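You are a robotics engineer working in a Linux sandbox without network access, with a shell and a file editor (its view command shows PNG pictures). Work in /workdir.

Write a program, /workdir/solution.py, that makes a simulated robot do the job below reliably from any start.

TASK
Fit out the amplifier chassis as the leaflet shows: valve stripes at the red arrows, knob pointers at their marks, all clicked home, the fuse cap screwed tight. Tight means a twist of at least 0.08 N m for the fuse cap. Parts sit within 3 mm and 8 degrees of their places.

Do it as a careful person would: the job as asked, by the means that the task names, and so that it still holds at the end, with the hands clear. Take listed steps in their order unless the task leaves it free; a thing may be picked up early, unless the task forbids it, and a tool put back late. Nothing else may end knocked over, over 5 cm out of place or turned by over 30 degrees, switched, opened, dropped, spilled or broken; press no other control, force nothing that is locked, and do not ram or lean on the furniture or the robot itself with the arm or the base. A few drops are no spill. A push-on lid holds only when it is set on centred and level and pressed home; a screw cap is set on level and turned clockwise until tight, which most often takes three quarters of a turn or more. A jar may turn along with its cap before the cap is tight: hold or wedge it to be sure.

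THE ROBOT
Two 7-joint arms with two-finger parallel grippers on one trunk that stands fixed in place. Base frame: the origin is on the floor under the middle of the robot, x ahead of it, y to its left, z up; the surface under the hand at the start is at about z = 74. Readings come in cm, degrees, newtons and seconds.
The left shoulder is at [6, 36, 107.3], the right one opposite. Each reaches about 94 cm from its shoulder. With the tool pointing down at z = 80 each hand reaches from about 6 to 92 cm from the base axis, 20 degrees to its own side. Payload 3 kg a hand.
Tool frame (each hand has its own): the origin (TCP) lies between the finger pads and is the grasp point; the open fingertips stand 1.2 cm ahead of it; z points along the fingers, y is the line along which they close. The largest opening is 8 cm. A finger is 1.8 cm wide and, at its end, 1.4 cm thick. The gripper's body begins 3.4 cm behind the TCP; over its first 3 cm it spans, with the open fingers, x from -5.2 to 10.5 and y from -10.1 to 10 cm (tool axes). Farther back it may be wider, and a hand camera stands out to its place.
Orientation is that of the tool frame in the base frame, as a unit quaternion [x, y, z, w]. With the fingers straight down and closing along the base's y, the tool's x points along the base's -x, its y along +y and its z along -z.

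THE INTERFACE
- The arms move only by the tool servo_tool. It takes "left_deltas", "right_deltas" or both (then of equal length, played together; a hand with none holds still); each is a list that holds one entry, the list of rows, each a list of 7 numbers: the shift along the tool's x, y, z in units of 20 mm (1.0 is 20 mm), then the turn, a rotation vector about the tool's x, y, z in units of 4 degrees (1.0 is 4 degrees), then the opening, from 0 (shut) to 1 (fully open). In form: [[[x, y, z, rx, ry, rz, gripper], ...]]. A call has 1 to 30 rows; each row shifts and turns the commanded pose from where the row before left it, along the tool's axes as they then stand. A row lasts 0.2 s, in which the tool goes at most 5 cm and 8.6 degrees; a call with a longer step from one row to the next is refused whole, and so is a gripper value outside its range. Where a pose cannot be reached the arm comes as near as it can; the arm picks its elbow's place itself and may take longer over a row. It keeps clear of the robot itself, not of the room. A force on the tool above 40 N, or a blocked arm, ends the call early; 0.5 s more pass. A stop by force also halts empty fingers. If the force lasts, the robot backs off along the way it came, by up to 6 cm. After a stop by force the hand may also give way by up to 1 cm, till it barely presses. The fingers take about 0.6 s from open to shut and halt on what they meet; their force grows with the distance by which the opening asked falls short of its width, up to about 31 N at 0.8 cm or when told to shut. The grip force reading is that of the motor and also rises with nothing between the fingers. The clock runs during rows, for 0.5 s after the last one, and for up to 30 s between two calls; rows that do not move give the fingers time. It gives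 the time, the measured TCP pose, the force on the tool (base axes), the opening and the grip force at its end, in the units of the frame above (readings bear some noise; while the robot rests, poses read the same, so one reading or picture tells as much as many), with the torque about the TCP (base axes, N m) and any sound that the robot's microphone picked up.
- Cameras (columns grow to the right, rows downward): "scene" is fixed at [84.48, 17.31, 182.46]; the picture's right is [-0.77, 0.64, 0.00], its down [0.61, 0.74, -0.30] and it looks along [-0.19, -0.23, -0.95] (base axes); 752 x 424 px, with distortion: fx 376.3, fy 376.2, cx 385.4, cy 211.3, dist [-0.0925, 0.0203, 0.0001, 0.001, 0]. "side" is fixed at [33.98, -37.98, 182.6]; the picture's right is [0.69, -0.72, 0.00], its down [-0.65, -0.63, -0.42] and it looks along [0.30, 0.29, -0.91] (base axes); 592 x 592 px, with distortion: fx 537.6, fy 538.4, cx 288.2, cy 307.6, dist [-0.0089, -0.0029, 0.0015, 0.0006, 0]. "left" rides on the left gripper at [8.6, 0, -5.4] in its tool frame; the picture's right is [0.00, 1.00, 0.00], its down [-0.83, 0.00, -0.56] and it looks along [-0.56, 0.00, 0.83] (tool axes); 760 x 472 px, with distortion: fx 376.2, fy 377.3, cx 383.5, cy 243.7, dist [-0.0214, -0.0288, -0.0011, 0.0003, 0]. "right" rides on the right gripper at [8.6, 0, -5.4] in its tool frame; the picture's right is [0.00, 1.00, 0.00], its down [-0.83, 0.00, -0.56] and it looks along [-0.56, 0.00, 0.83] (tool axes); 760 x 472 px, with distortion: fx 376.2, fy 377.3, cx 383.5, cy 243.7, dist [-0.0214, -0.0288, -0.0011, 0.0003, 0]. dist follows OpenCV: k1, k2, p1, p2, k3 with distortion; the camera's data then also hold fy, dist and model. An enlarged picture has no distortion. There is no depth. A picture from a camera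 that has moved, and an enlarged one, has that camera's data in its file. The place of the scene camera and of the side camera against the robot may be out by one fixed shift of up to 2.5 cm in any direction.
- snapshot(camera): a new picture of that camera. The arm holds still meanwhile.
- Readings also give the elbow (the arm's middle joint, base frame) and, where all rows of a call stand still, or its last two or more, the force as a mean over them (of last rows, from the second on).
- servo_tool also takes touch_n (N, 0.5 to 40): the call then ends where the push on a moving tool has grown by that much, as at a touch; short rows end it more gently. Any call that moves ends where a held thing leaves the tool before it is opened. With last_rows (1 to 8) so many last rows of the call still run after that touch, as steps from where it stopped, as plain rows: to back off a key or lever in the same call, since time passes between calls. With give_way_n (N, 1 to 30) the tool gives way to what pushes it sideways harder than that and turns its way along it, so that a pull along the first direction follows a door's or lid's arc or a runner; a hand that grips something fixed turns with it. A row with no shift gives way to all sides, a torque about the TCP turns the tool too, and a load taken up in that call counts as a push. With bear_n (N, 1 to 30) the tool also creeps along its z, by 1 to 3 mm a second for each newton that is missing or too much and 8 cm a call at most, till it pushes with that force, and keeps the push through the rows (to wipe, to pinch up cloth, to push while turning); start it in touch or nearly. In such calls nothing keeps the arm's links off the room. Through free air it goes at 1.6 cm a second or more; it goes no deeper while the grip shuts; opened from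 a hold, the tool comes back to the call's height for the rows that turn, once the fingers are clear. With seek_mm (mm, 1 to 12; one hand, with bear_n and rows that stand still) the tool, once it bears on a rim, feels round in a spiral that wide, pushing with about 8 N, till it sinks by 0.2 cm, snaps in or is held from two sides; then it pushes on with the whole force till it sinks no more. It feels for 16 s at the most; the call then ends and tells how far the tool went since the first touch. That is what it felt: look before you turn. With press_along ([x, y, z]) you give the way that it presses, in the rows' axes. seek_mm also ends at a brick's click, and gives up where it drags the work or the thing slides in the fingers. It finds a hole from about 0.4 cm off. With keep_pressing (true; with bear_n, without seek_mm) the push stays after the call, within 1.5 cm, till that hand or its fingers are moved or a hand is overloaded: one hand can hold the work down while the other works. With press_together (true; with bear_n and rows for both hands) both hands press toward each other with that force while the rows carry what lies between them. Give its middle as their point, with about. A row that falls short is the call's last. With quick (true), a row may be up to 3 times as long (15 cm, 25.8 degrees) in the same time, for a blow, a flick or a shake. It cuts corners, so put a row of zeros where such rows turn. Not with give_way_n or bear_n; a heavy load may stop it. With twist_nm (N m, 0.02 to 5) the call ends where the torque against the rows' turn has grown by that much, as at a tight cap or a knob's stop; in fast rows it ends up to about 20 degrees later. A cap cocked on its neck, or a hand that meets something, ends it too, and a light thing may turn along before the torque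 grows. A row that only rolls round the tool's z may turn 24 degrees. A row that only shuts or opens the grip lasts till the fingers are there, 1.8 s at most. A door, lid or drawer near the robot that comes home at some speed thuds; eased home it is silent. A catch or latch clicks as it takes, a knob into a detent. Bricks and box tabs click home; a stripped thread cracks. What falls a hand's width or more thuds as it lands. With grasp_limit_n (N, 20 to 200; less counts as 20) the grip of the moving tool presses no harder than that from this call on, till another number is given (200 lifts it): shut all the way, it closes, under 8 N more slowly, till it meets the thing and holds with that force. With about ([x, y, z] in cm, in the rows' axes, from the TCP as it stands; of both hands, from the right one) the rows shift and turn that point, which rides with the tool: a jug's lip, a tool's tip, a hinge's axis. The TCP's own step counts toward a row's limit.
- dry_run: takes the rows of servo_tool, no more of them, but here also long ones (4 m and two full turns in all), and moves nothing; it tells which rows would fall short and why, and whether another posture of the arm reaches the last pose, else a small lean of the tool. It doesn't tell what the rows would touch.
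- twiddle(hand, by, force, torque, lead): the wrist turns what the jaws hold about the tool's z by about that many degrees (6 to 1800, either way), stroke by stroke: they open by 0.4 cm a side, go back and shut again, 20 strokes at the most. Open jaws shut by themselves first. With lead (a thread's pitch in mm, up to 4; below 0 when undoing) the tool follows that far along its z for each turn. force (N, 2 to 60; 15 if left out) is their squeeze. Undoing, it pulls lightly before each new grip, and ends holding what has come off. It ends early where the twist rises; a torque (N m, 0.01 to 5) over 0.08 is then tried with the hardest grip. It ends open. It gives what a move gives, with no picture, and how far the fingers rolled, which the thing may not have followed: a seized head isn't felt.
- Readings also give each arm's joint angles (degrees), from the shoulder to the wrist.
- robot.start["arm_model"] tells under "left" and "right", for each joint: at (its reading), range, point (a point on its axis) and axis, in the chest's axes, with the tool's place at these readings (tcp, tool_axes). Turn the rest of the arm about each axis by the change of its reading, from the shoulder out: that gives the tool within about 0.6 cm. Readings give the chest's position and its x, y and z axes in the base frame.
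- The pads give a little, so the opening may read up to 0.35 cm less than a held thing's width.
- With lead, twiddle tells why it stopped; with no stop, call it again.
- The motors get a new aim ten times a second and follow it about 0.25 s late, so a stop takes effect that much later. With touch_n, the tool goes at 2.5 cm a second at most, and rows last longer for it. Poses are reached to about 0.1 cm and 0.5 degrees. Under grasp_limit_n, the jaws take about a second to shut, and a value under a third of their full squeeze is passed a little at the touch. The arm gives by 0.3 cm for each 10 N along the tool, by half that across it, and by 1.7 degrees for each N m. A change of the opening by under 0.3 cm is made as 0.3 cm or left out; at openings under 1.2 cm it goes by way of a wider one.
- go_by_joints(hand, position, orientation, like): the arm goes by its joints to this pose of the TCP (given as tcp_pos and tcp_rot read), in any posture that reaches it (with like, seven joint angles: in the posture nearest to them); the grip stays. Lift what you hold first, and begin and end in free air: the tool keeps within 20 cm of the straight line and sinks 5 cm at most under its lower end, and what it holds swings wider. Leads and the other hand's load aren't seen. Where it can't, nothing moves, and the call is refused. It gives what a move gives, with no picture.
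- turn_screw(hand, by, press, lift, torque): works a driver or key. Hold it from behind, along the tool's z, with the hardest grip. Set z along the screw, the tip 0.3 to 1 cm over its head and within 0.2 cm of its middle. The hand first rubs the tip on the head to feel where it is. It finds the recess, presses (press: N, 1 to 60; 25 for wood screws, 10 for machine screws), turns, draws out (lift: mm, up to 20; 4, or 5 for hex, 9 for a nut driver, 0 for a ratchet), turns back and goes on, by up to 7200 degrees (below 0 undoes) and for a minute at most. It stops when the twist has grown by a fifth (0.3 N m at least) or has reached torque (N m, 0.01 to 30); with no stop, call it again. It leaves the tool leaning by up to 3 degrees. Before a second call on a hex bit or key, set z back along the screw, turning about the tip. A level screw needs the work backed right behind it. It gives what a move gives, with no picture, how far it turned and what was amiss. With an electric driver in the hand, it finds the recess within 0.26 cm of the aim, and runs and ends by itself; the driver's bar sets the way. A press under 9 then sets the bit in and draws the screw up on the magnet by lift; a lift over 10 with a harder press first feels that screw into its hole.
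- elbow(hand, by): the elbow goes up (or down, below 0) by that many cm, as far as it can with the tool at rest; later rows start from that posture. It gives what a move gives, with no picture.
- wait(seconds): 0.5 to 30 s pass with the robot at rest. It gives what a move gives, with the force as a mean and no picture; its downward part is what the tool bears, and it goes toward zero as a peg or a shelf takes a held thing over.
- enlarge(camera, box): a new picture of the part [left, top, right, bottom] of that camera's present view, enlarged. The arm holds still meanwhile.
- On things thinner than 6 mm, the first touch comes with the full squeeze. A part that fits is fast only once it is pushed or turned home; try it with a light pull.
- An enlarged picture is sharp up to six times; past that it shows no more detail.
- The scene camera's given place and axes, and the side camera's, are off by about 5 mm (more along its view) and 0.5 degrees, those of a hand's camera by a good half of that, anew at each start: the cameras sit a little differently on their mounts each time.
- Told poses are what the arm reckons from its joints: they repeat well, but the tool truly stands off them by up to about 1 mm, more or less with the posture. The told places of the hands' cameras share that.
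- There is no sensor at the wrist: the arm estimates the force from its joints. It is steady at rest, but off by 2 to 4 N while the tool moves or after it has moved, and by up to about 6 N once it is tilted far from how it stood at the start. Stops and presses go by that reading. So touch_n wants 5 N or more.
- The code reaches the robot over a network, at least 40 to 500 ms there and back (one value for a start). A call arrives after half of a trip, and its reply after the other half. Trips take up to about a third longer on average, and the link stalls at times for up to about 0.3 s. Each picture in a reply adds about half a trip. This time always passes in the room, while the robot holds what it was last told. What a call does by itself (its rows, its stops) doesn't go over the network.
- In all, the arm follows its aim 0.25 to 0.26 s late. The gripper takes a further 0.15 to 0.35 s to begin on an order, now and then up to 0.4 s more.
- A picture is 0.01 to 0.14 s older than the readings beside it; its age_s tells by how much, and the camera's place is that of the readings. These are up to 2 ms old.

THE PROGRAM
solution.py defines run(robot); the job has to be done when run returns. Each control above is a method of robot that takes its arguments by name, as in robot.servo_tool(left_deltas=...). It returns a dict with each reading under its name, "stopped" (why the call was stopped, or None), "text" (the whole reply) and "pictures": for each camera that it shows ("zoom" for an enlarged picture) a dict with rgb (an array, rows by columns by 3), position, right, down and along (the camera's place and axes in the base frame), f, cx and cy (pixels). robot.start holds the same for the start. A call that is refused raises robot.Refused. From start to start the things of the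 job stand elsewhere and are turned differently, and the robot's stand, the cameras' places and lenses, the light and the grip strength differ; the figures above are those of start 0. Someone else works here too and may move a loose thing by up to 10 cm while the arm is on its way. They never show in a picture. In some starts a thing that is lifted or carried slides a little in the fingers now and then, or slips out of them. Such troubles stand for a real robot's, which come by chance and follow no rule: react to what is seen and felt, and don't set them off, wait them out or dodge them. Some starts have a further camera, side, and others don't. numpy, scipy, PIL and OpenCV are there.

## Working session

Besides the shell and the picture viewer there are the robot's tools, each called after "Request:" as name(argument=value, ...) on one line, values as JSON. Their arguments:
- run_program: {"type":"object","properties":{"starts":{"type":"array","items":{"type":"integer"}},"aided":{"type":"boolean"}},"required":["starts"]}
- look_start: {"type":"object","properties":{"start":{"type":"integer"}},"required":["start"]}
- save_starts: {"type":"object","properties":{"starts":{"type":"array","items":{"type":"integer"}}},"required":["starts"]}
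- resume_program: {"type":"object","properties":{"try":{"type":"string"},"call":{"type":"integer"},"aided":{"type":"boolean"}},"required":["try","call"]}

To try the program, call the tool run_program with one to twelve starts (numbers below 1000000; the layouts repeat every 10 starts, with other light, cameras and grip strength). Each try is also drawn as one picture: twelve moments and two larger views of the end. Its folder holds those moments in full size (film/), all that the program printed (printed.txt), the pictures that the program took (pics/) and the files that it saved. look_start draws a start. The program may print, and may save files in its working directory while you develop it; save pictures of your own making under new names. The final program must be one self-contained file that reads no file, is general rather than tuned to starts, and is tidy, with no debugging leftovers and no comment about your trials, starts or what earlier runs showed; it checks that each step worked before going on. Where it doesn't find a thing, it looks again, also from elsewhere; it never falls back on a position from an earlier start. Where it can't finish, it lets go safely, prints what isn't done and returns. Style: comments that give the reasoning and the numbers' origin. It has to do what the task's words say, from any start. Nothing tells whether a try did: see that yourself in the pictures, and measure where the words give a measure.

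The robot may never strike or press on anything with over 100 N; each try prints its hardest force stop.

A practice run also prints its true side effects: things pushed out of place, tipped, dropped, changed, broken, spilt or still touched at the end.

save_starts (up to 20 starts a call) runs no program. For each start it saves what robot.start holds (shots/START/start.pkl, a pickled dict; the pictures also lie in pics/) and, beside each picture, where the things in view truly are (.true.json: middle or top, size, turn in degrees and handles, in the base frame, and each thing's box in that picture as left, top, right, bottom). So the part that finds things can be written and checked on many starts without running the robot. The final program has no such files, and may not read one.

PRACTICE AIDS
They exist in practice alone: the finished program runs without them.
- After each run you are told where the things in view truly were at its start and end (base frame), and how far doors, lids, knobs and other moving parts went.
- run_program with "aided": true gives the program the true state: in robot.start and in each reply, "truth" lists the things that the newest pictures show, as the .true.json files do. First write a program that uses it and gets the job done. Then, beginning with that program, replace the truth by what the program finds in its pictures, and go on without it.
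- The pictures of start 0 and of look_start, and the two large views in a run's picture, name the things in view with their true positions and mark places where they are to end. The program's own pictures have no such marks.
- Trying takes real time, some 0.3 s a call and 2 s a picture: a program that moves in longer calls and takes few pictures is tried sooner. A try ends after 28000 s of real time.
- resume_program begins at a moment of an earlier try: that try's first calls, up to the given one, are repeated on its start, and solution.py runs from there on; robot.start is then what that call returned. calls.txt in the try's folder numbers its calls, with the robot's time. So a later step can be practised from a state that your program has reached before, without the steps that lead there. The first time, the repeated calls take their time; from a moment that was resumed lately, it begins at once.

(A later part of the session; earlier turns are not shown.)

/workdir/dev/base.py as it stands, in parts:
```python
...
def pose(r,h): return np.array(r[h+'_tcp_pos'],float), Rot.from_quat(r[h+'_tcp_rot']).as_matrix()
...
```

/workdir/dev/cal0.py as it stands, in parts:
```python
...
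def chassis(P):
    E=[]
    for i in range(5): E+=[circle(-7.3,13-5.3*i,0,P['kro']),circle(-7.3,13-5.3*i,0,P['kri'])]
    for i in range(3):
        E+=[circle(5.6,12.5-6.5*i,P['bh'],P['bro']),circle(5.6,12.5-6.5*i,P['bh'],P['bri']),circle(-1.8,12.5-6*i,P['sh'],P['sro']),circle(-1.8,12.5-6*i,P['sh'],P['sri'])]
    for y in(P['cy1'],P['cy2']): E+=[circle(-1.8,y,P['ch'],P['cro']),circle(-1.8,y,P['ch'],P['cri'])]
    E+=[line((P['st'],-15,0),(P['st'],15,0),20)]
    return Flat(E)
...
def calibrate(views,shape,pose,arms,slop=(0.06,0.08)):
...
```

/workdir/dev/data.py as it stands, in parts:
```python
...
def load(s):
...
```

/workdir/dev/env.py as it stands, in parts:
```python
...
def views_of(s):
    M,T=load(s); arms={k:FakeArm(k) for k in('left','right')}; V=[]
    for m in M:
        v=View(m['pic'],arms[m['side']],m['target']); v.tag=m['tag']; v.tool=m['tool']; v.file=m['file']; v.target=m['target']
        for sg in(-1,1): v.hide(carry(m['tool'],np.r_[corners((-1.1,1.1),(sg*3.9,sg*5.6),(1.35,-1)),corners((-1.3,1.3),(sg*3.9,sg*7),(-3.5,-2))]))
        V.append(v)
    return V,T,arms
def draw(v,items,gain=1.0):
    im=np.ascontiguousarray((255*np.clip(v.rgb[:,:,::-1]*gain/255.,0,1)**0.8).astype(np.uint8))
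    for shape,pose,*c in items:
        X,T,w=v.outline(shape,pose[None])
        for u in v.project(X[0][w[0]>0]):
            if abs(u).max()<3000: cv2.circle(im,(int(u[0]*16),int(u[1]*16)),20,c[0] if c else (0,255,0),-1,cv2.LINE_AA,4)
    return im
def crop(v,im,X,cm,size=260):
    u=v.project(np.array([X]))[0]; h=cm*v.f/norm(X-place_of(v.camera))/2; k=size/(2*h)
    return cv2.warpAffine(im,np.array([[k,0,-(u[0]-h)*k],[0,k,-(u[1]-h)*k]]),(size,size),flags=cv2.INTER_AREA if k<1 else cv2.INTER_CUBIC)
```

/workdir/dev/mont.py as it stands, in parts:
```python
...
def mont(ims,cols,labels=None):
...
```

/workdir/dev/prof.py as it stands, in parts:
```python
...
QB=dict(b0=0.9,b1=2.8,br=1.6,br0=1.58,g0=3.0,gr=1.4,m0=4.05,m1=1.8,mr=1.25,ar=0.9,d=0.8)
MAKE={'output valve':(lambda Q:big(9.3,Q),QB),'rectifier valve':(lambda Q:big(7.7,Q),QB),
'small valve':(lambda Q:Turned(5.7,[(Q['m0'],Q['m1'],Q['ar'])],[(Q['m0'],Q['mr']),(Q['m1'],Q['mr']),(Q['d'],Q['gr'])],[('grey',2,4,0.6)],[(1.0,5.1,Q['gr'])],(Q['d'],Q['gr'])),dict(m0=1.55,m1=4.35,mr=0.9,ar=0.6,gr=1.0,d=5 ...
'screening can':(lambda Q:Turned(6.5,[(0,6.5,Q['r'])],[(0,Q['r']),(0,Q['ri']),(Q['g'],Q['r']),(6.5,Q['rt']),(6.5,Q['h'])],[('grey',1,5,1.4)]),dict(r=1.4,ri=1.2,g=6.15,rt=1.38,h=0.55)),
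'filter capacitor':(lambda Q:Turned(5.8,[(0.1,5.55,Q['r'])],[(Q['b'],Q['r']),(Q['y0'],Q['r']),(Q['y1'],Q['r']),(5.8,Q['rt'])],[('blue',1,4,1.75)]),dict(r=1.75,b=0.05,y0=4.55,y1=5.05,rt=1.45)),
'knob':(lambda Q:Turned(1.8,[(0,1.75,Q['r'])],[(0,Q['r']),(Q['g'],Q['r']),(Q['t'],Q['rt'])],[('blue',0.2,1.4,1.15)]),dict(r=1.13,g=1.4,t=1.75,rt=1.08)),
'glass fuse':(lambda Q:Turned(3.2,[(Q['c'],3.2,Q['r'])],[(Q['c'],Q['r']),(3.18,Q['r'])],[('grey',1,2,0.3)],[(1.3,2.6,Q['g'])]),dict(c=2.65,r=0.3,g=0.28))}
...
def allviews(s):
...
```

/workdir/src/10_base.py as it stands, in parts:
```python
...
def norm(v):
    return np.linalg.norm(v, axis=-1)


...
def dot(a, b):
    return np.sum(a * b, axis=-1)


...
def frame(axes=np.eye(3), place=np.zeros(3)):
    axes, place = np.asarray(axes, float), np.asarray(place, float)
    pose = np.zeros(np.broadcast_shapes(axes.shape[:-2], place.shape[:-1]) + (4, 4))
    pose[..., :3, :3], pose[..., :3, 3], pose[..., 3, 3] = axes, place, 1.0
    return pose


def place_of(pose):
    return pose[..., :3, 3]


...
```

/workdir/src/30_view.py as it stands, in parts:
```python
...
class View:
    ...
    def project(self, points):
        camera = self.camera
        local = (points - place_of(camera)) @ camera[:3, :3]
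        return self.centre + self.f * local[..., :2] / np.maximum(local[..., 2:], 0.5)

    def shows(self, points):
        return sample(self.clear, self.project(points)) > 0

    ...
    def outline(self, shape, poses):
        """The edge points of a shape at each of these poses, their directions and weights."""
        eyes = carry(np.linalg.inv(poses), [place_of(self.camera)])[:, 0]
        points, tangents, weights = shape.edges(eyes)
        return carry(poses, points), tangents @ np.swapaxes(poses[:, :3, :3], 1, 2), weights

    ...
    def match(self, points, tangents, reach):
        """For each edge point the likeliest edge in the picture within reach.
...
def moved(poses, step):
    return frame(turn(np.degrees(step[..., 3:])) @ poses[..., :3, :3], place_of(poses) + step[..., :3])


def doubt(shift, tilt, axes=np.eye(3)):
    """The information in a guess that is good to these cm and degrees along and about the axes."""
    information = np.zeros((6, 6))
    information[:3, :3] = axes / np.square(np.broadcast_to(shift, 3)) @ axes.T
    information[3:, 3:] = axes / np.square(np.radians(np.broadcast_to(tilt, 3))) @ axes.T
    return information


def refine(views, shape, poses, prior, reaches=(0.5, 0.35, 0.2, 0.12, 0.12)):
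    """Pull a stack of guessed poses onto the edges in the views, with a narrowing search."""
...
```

View /workdir/pics/a.png

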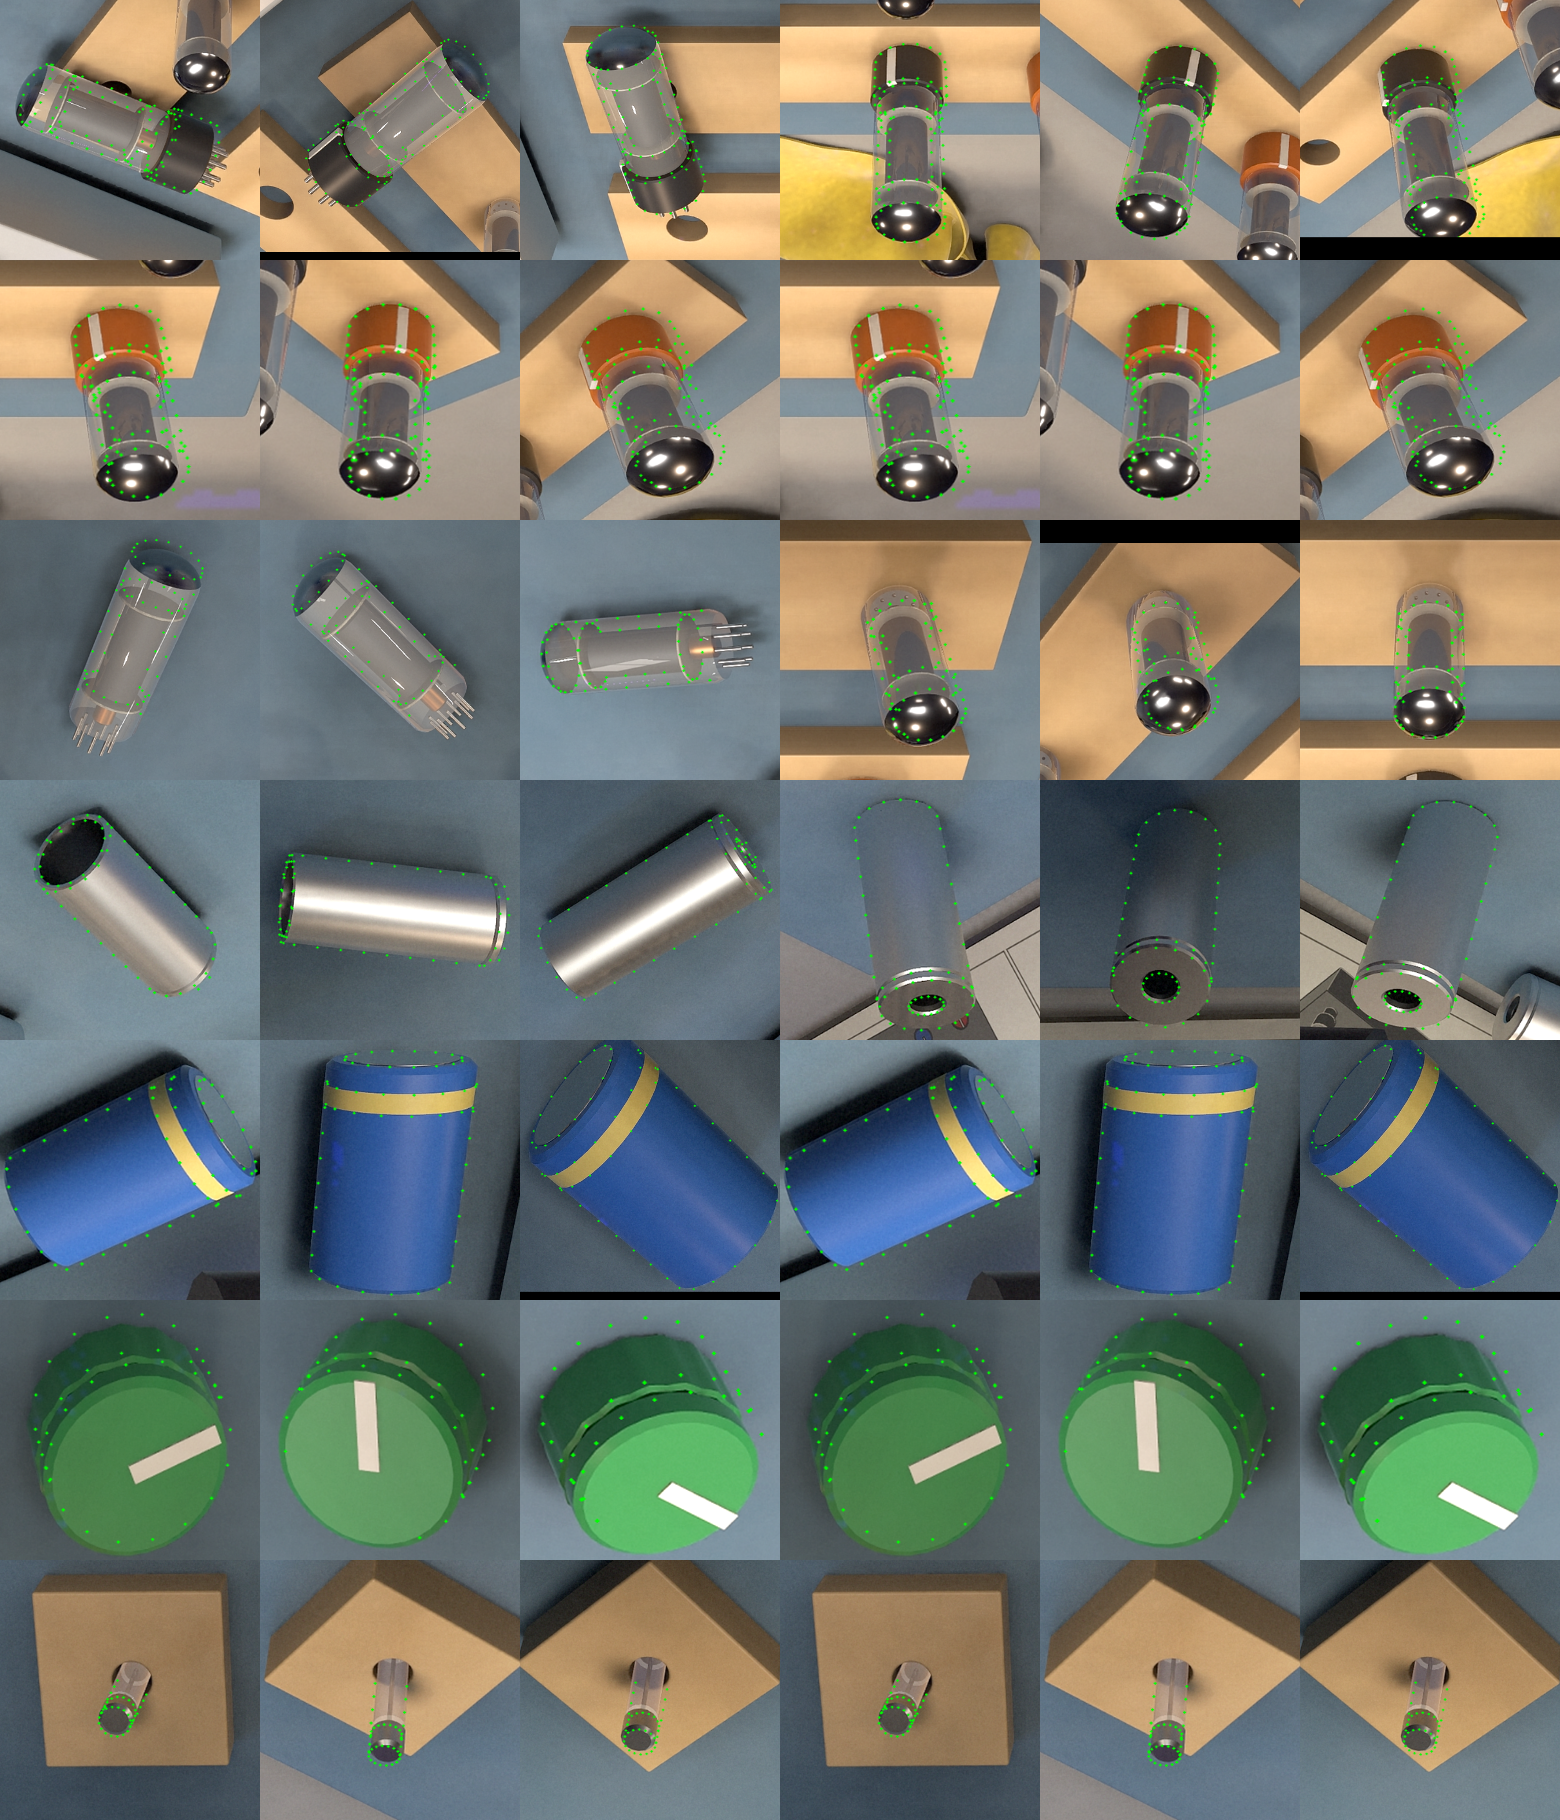

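```bash
cd /workdir; cat > dev/prof3.py <<'E'
exec(open("/workdir/dev/prof.py").read().rsplit("if __name__",1)[0])
def fitshape(mk,Q,items,fixed=(),reaches=(0.2,0.15,0.12,0.1,0.08,0.08,0.06,0.06)):
    """items: [pose, prior, view]"""
    Q=dict(Q); names=[q for q in Q if q not in fixed]; n=len(names); trav=[np.zeros(6) for _ in items]
    for it,tr in zip(items,trav):
        p=refine([it[2]],mk(Q),it[0][None],it[1],(0.35,0.25,0.2))[0]; tr[:3]=place_of(p)-place_of(it[0]); it[0]=p
    for reach in reaches:
        sh=mk(Q); M=np.eye(n)/0.1**2; b=np.zeros(n); shs=[mk({**Q,q:Q[q]+1e-4}) for q in names]; back=[]
        for (p,pr,v),tr in zip(items,trav):
            H=np.zeros((n+6,n+6)); g=np.zeros(n+6); H[n:,n:]=pr; g[n:]=-pr@tr
            X,Tn,w=(a[0] for a in v.outline(sh,p[None])); w=w*v.shows(X); m,d,st=v.match(X,Tn,reach); Js=[]
            for s2 in shs:
                X2=v.outline(s2,p[None])[0][0]; Js.append(dot(X2-X,m)/1e-4 if X2.shape==X.shape else 0*d)
            J=np.c_[np.array(Js).T,m,np.cross(X-place_of(p),m)]; J[np.abs(J).max(1)>30]=0
            w=w*st/(1+(d/(0.4*reach))**2)/(1.5/v.scale)**2
            H+=J.T@(J*w[:,None]); g+=J.T@(w*d)
            K=np.linalg.inv(H[n:,n:]); M+=H[:n,:n]-H[:n,n:]@K@H[n:,:n]; b+=g[:n]-H[:n,n:]@K@g[n:]; back.append((K,H[n:,:n],g[n:]))
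        dq=np.linalg.solve(M,b)
        for it,tr,(K,Hq,g) in zip(items,trav,back): st=K@(g-Hq@dq); it[0]=moved(it[0],st); tr+=st
        for q,x in zip(names,dq): Q[q]+=x
    return {q:round(float(x),3) for q,x in Q.items()}
if __name__=='__main__':
  inst=pickle.load(open('/workdir/dev/inst.pkl','rb')); D={}
  for s in (2,0,1,3):
    V,T,arms,_=allviews(s)
    for (ss,n,c),(k,p,a,t) in inst.items():
        if ss==s and a>0.55:
            for v in V:
                if norm(v.project(place_of(p)[None])[0]-[380,236])<190:
                    v.scale=v.f/norm(place_of(p)-place_of(v.camera))
                    D.setdefault(k,[]).append([p.copy(),doubt(0.15,1.0),v])
  QB.update(b0=0.92,b1=2.85,g0=2.95,m0=4.1,d=0.75)
  FIX={'output valve':['b0'],'rectifier valve':['b0'],'small valve':[],'filter capacitor':[]}
  ims=[]
  for k,(mk,Q) in MAKE.items():
    Q=fitshape(mk,Q,D[k],FIX.get(k,())); print(k,len(D[k]),Q); sh=mk(Q)
    if 'valve' in k or k=='knob':
      L=sorted(D[k],key=lambda a:-a[2].f)[:4]
      for p,_,v in L: ims.append(crop(v,draw(v,[(sh,p)],1.2),place_of(p),sh.length+1.5,380))
  cv2.imwrite('/workdir/pics/a.png',mont(ims,4))
  del D
  I=[]
  for s in RUNS:
    V,T,arms=views_of(s); C=np.array([t['centre'] for t in T if 'chassis' in t['name']][0]); C[2]=79.3
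    V=[v for v in V if v.tag=='cal']; pose,_,_=calibrate(V,chassis(P),frame(place=C),list(arms.values()))
    I+=[[pose.copy(),doubt(0.3,0.3),v] for v in V[::2]]
  print(fitshape(chassis,P,I))
E
time python3 dev/prof3.py
```

```text
output valve 22 {'b0': 0.92, 'b1': 2.879, 'br': 1.571, 'br0': 1.496, 'g0': 2.994, 'gr': 1.353, 'm0': 4.13, 'm1': 1.789, 'mr': 1.246, 'ar': 0.857, 'd': 0.793}
rectifier valve 11 {'b0': 0.92, 'b1': 2.986, 'br': 1.59, 'br0': 1.539, 'g0': 2.999, 'gr': 1.342, 'm0': 4.115, 'm1': 1.582, 'mr': 1.269, 'ar': 0.957, 'd': 0.727}
small valve 34 {'m0': 1.755, 'm1': 4.462, 'mr': 0.901, 'ar': 0.622, 'gr': 0.958, 'd': 5.298}
screening can 25 {'r': 1.376, 'ri': 1.166, 'g': 6.173, 'rt': 1.354, 'h': 0.493}
filter capacitor 19 {'r': 1.74, 'b': 0.058, 'y0': 4.639, 'y1': 5.153, 'rt': 1.353}
knob 24 {'r': 1.132, 'g': 1.302, 't': 1.72, 'rt': 1.09}
glass fuse 11 {'c': 2.729, 'r': 0.313, 'g': 0.297}
{'kro': 1.569, 'kri': 1.248, 'bh': 1.239, 'bro': 1.686, 'bri': 0.957, 'sh': 0.838, 'sro': 1.109, 'sri': 0.647, 'cy1': -5.802, 'cy2': -12.399, 'ch': 1.492, 'cro': 2.084, 'cri': 1.847, 'st': -5.139}
real	0m30.743s
user	0m30.176s
sys	0m0.639s
```

View /workdir/pics/a.png

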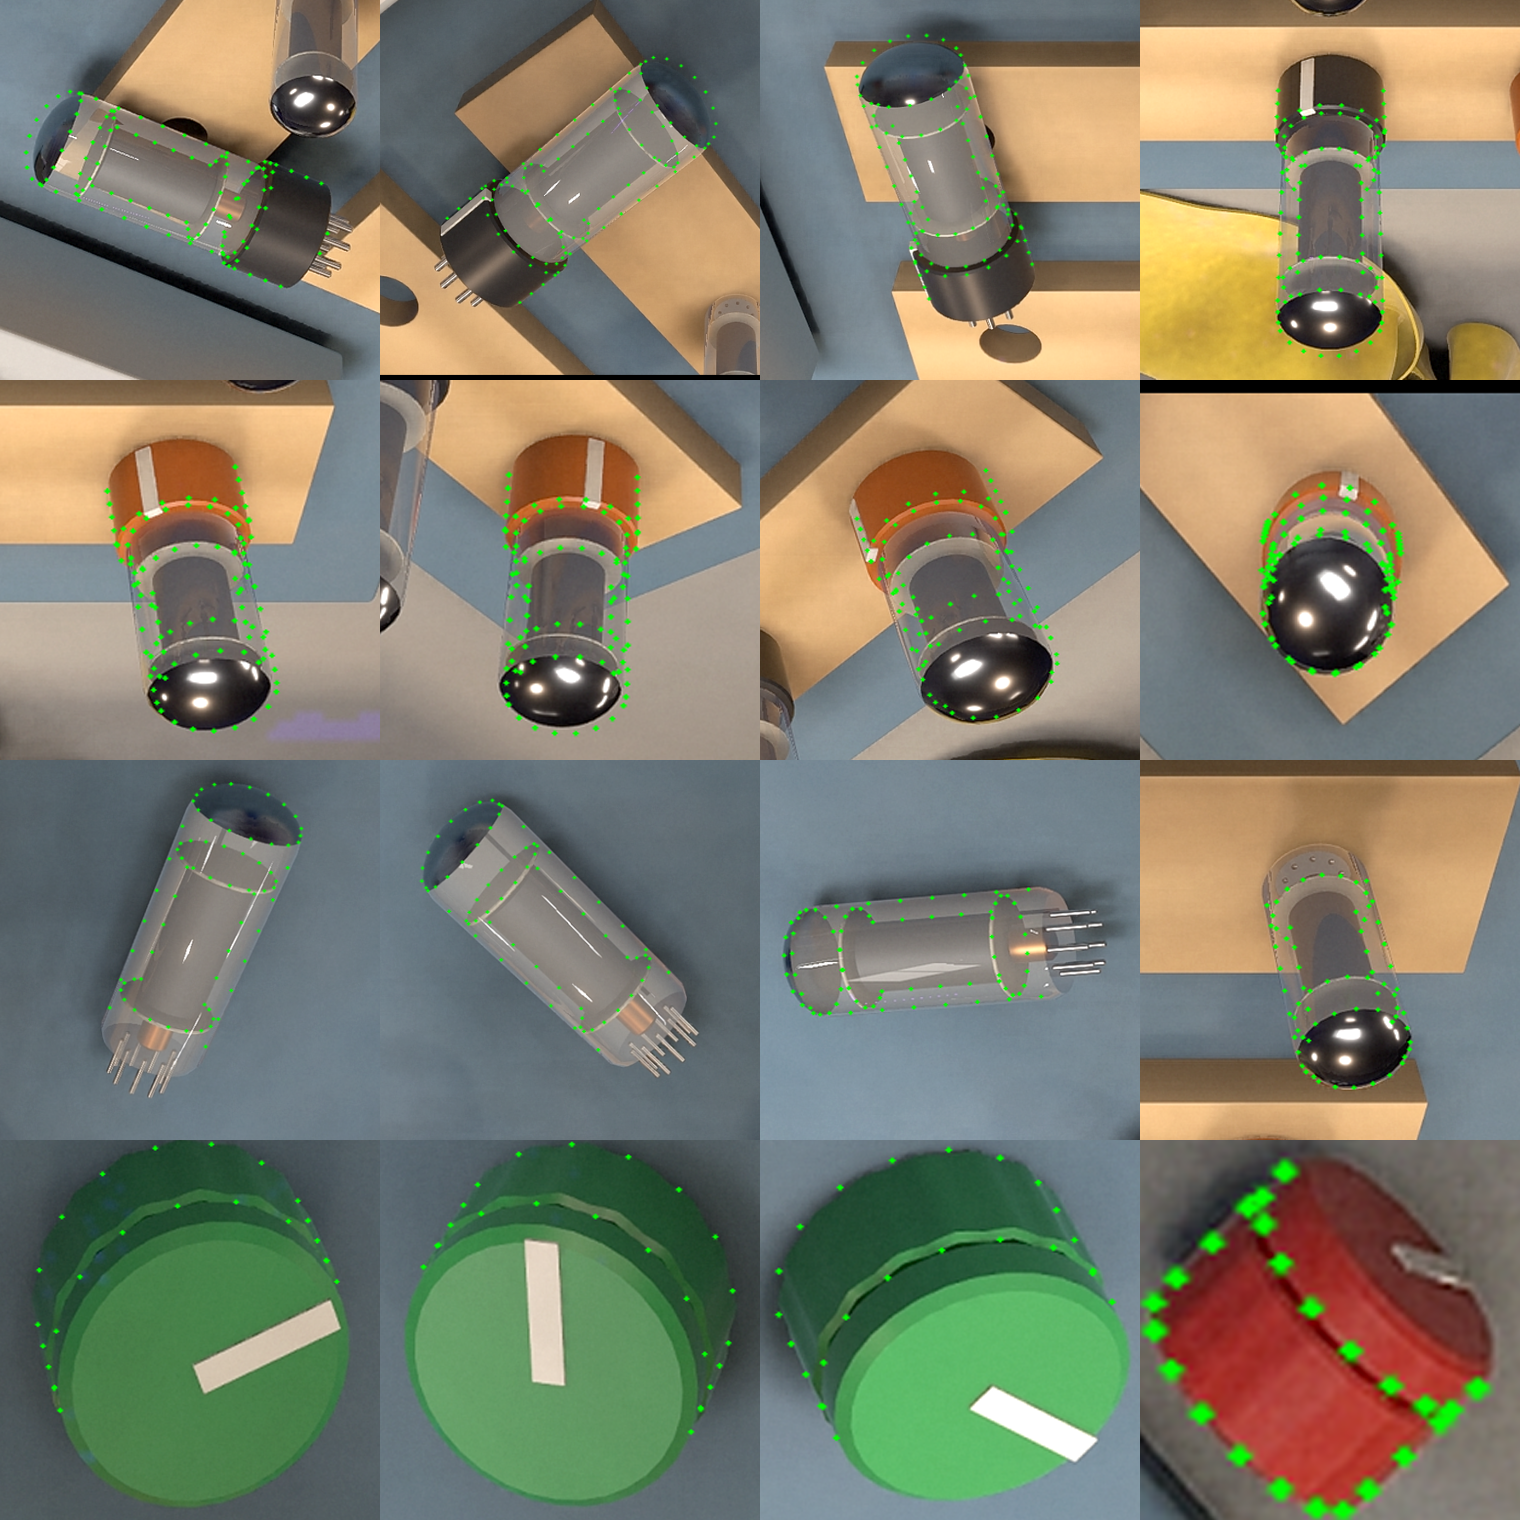

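```bash
cd /workdir; ls; ls src dev runs | head -120; cat src/10_base.py
```

```text
dev
pics
runs
shots
solution.py
src
start0
tools_show.py
dev:
arm0.py
base.py
cal0.py
ch.pkl
ch2.pkl
ch3.pkl
collect.py
data.py
env.py
inst.pkl
io_.py
m_ch.py
m_ch2.py
m_ch3.py
m_f.py
m_p.py
meas.py
mont.py
prof.py
prof2.py
prof3.py
t.py

runs:
002_start2
003_start2
004_start2
005_start2
006_start2
007_start7
008_start0
009_start2
010_start2
011_start2
012_start2
013_start3
014_start0
014_start1
014_start11
014_start14
014_start17
014_start2
014_start4
014_start5
014_start6
014_start7
014_start8
014_start9

src:
10_base.py
20_shapes.py
30_view.py
"""Fit out the valve amplifier chassis.

Lengths are in cm, angles in degrees, forces in N.  A pose is a 4 x 4 matrix in the base frame.
"""
import itertools
from dataclasses import dataclass, field

import cv2
import numpy as np
from scipy.spatial.transform import Rotation

# ---------------------------------------------------------------------------------------------
# Geometry (most helpers take stacks of vectors or poses as well as single ones)
# ---------------------------------------------------------------------------------------------

UP = np.array([0.0, 0.0, 1.0])
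DOWN = np.diag([-1.0, 1.0, -1.0])  # tool axes with the fingers down, closing along the base's y


def norm(v):
    return np.linalg.norm(v, axis=-1)


def unit(v):
    return v / np.maximum(norm(v), 1e-9)[..., None]


def dot(a, b):
    return np.sum(a * b, axis=-1)


def wrap(degrees):
    return (degrees + 180.0) % 360.0 - 180.0


def heading(degrees):
    """The level unit vector at this angle from the base's x."""
    angle = np.radians(degrees)
    return np.stack([np.cos(angle), np.sin(angle), np.zeros_like(angle)], axis=-1)


def bearing(v):
    return np.degrees(np.arctan2(v[..., 1], v[..., 0]))


def angle_between(a, b):
    return np.degrees(np.arccos(np.clip(dot(unit(a), unit(b)), -1.0, 1.0)))


def turn(vector):
    """The rotation matrix of a rotation vector in degrees."""
    vector = np.asarray(vector, float)
    matrices = Rotation.from_rotvec(vector.reshape(-1, 3), degrees=True).as_matrix()
    return matrices.reshape(vector.shape + (3,))


def yawed(degrees):
    return turn(np.multiply.outer(degrees, UP))


def swing(a, b):
    """The rotation vector of the shortest turn from direction a to direction b."""
    axis = np.cross(a, b) + [1e-7, 0.0, 0.0]  # opposite directions need some axis too
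    return unit(axis) * angle_between(a, b)[..., None]


def frame(axes=np.eye(3), place=np.zeros(3)):
    axes, place = np.asarray(axes, float), np.asarray(place, float)
    pose = np.zeros(np.broadcast_shapes(axes.shape[:-2], place.shape[:-1]) + (4, 4))
    pose[..., :3, :3], pose[..., :3, 3], pose[..., 3, 3] = axes, place, 1.0
    return pose


def place_of(pose):
    return pose[..., :3, 3]


def axis_of(pose):
    return pose[..., :3, 2]


def shifted(pose, by):
    return frame(pose[..., :3, :3], place_of(pose) + by)


def carry(pose, points):
    """Points given in a pose's own frame, in the frame that the pose is given in."""
    return np.asarray(points) @ np.swapaxes(pose[..., :3, :3], -1, -2) + place_of(pose)[..., None, :]


def grid(*axes):
    return np.stack(np.meshgrid(*axes, indexing="ij"), axis=-1).reshape(-1, len(axes)).astype(float)


def corners(x, y, z):
    return grid(x, y, z)
```

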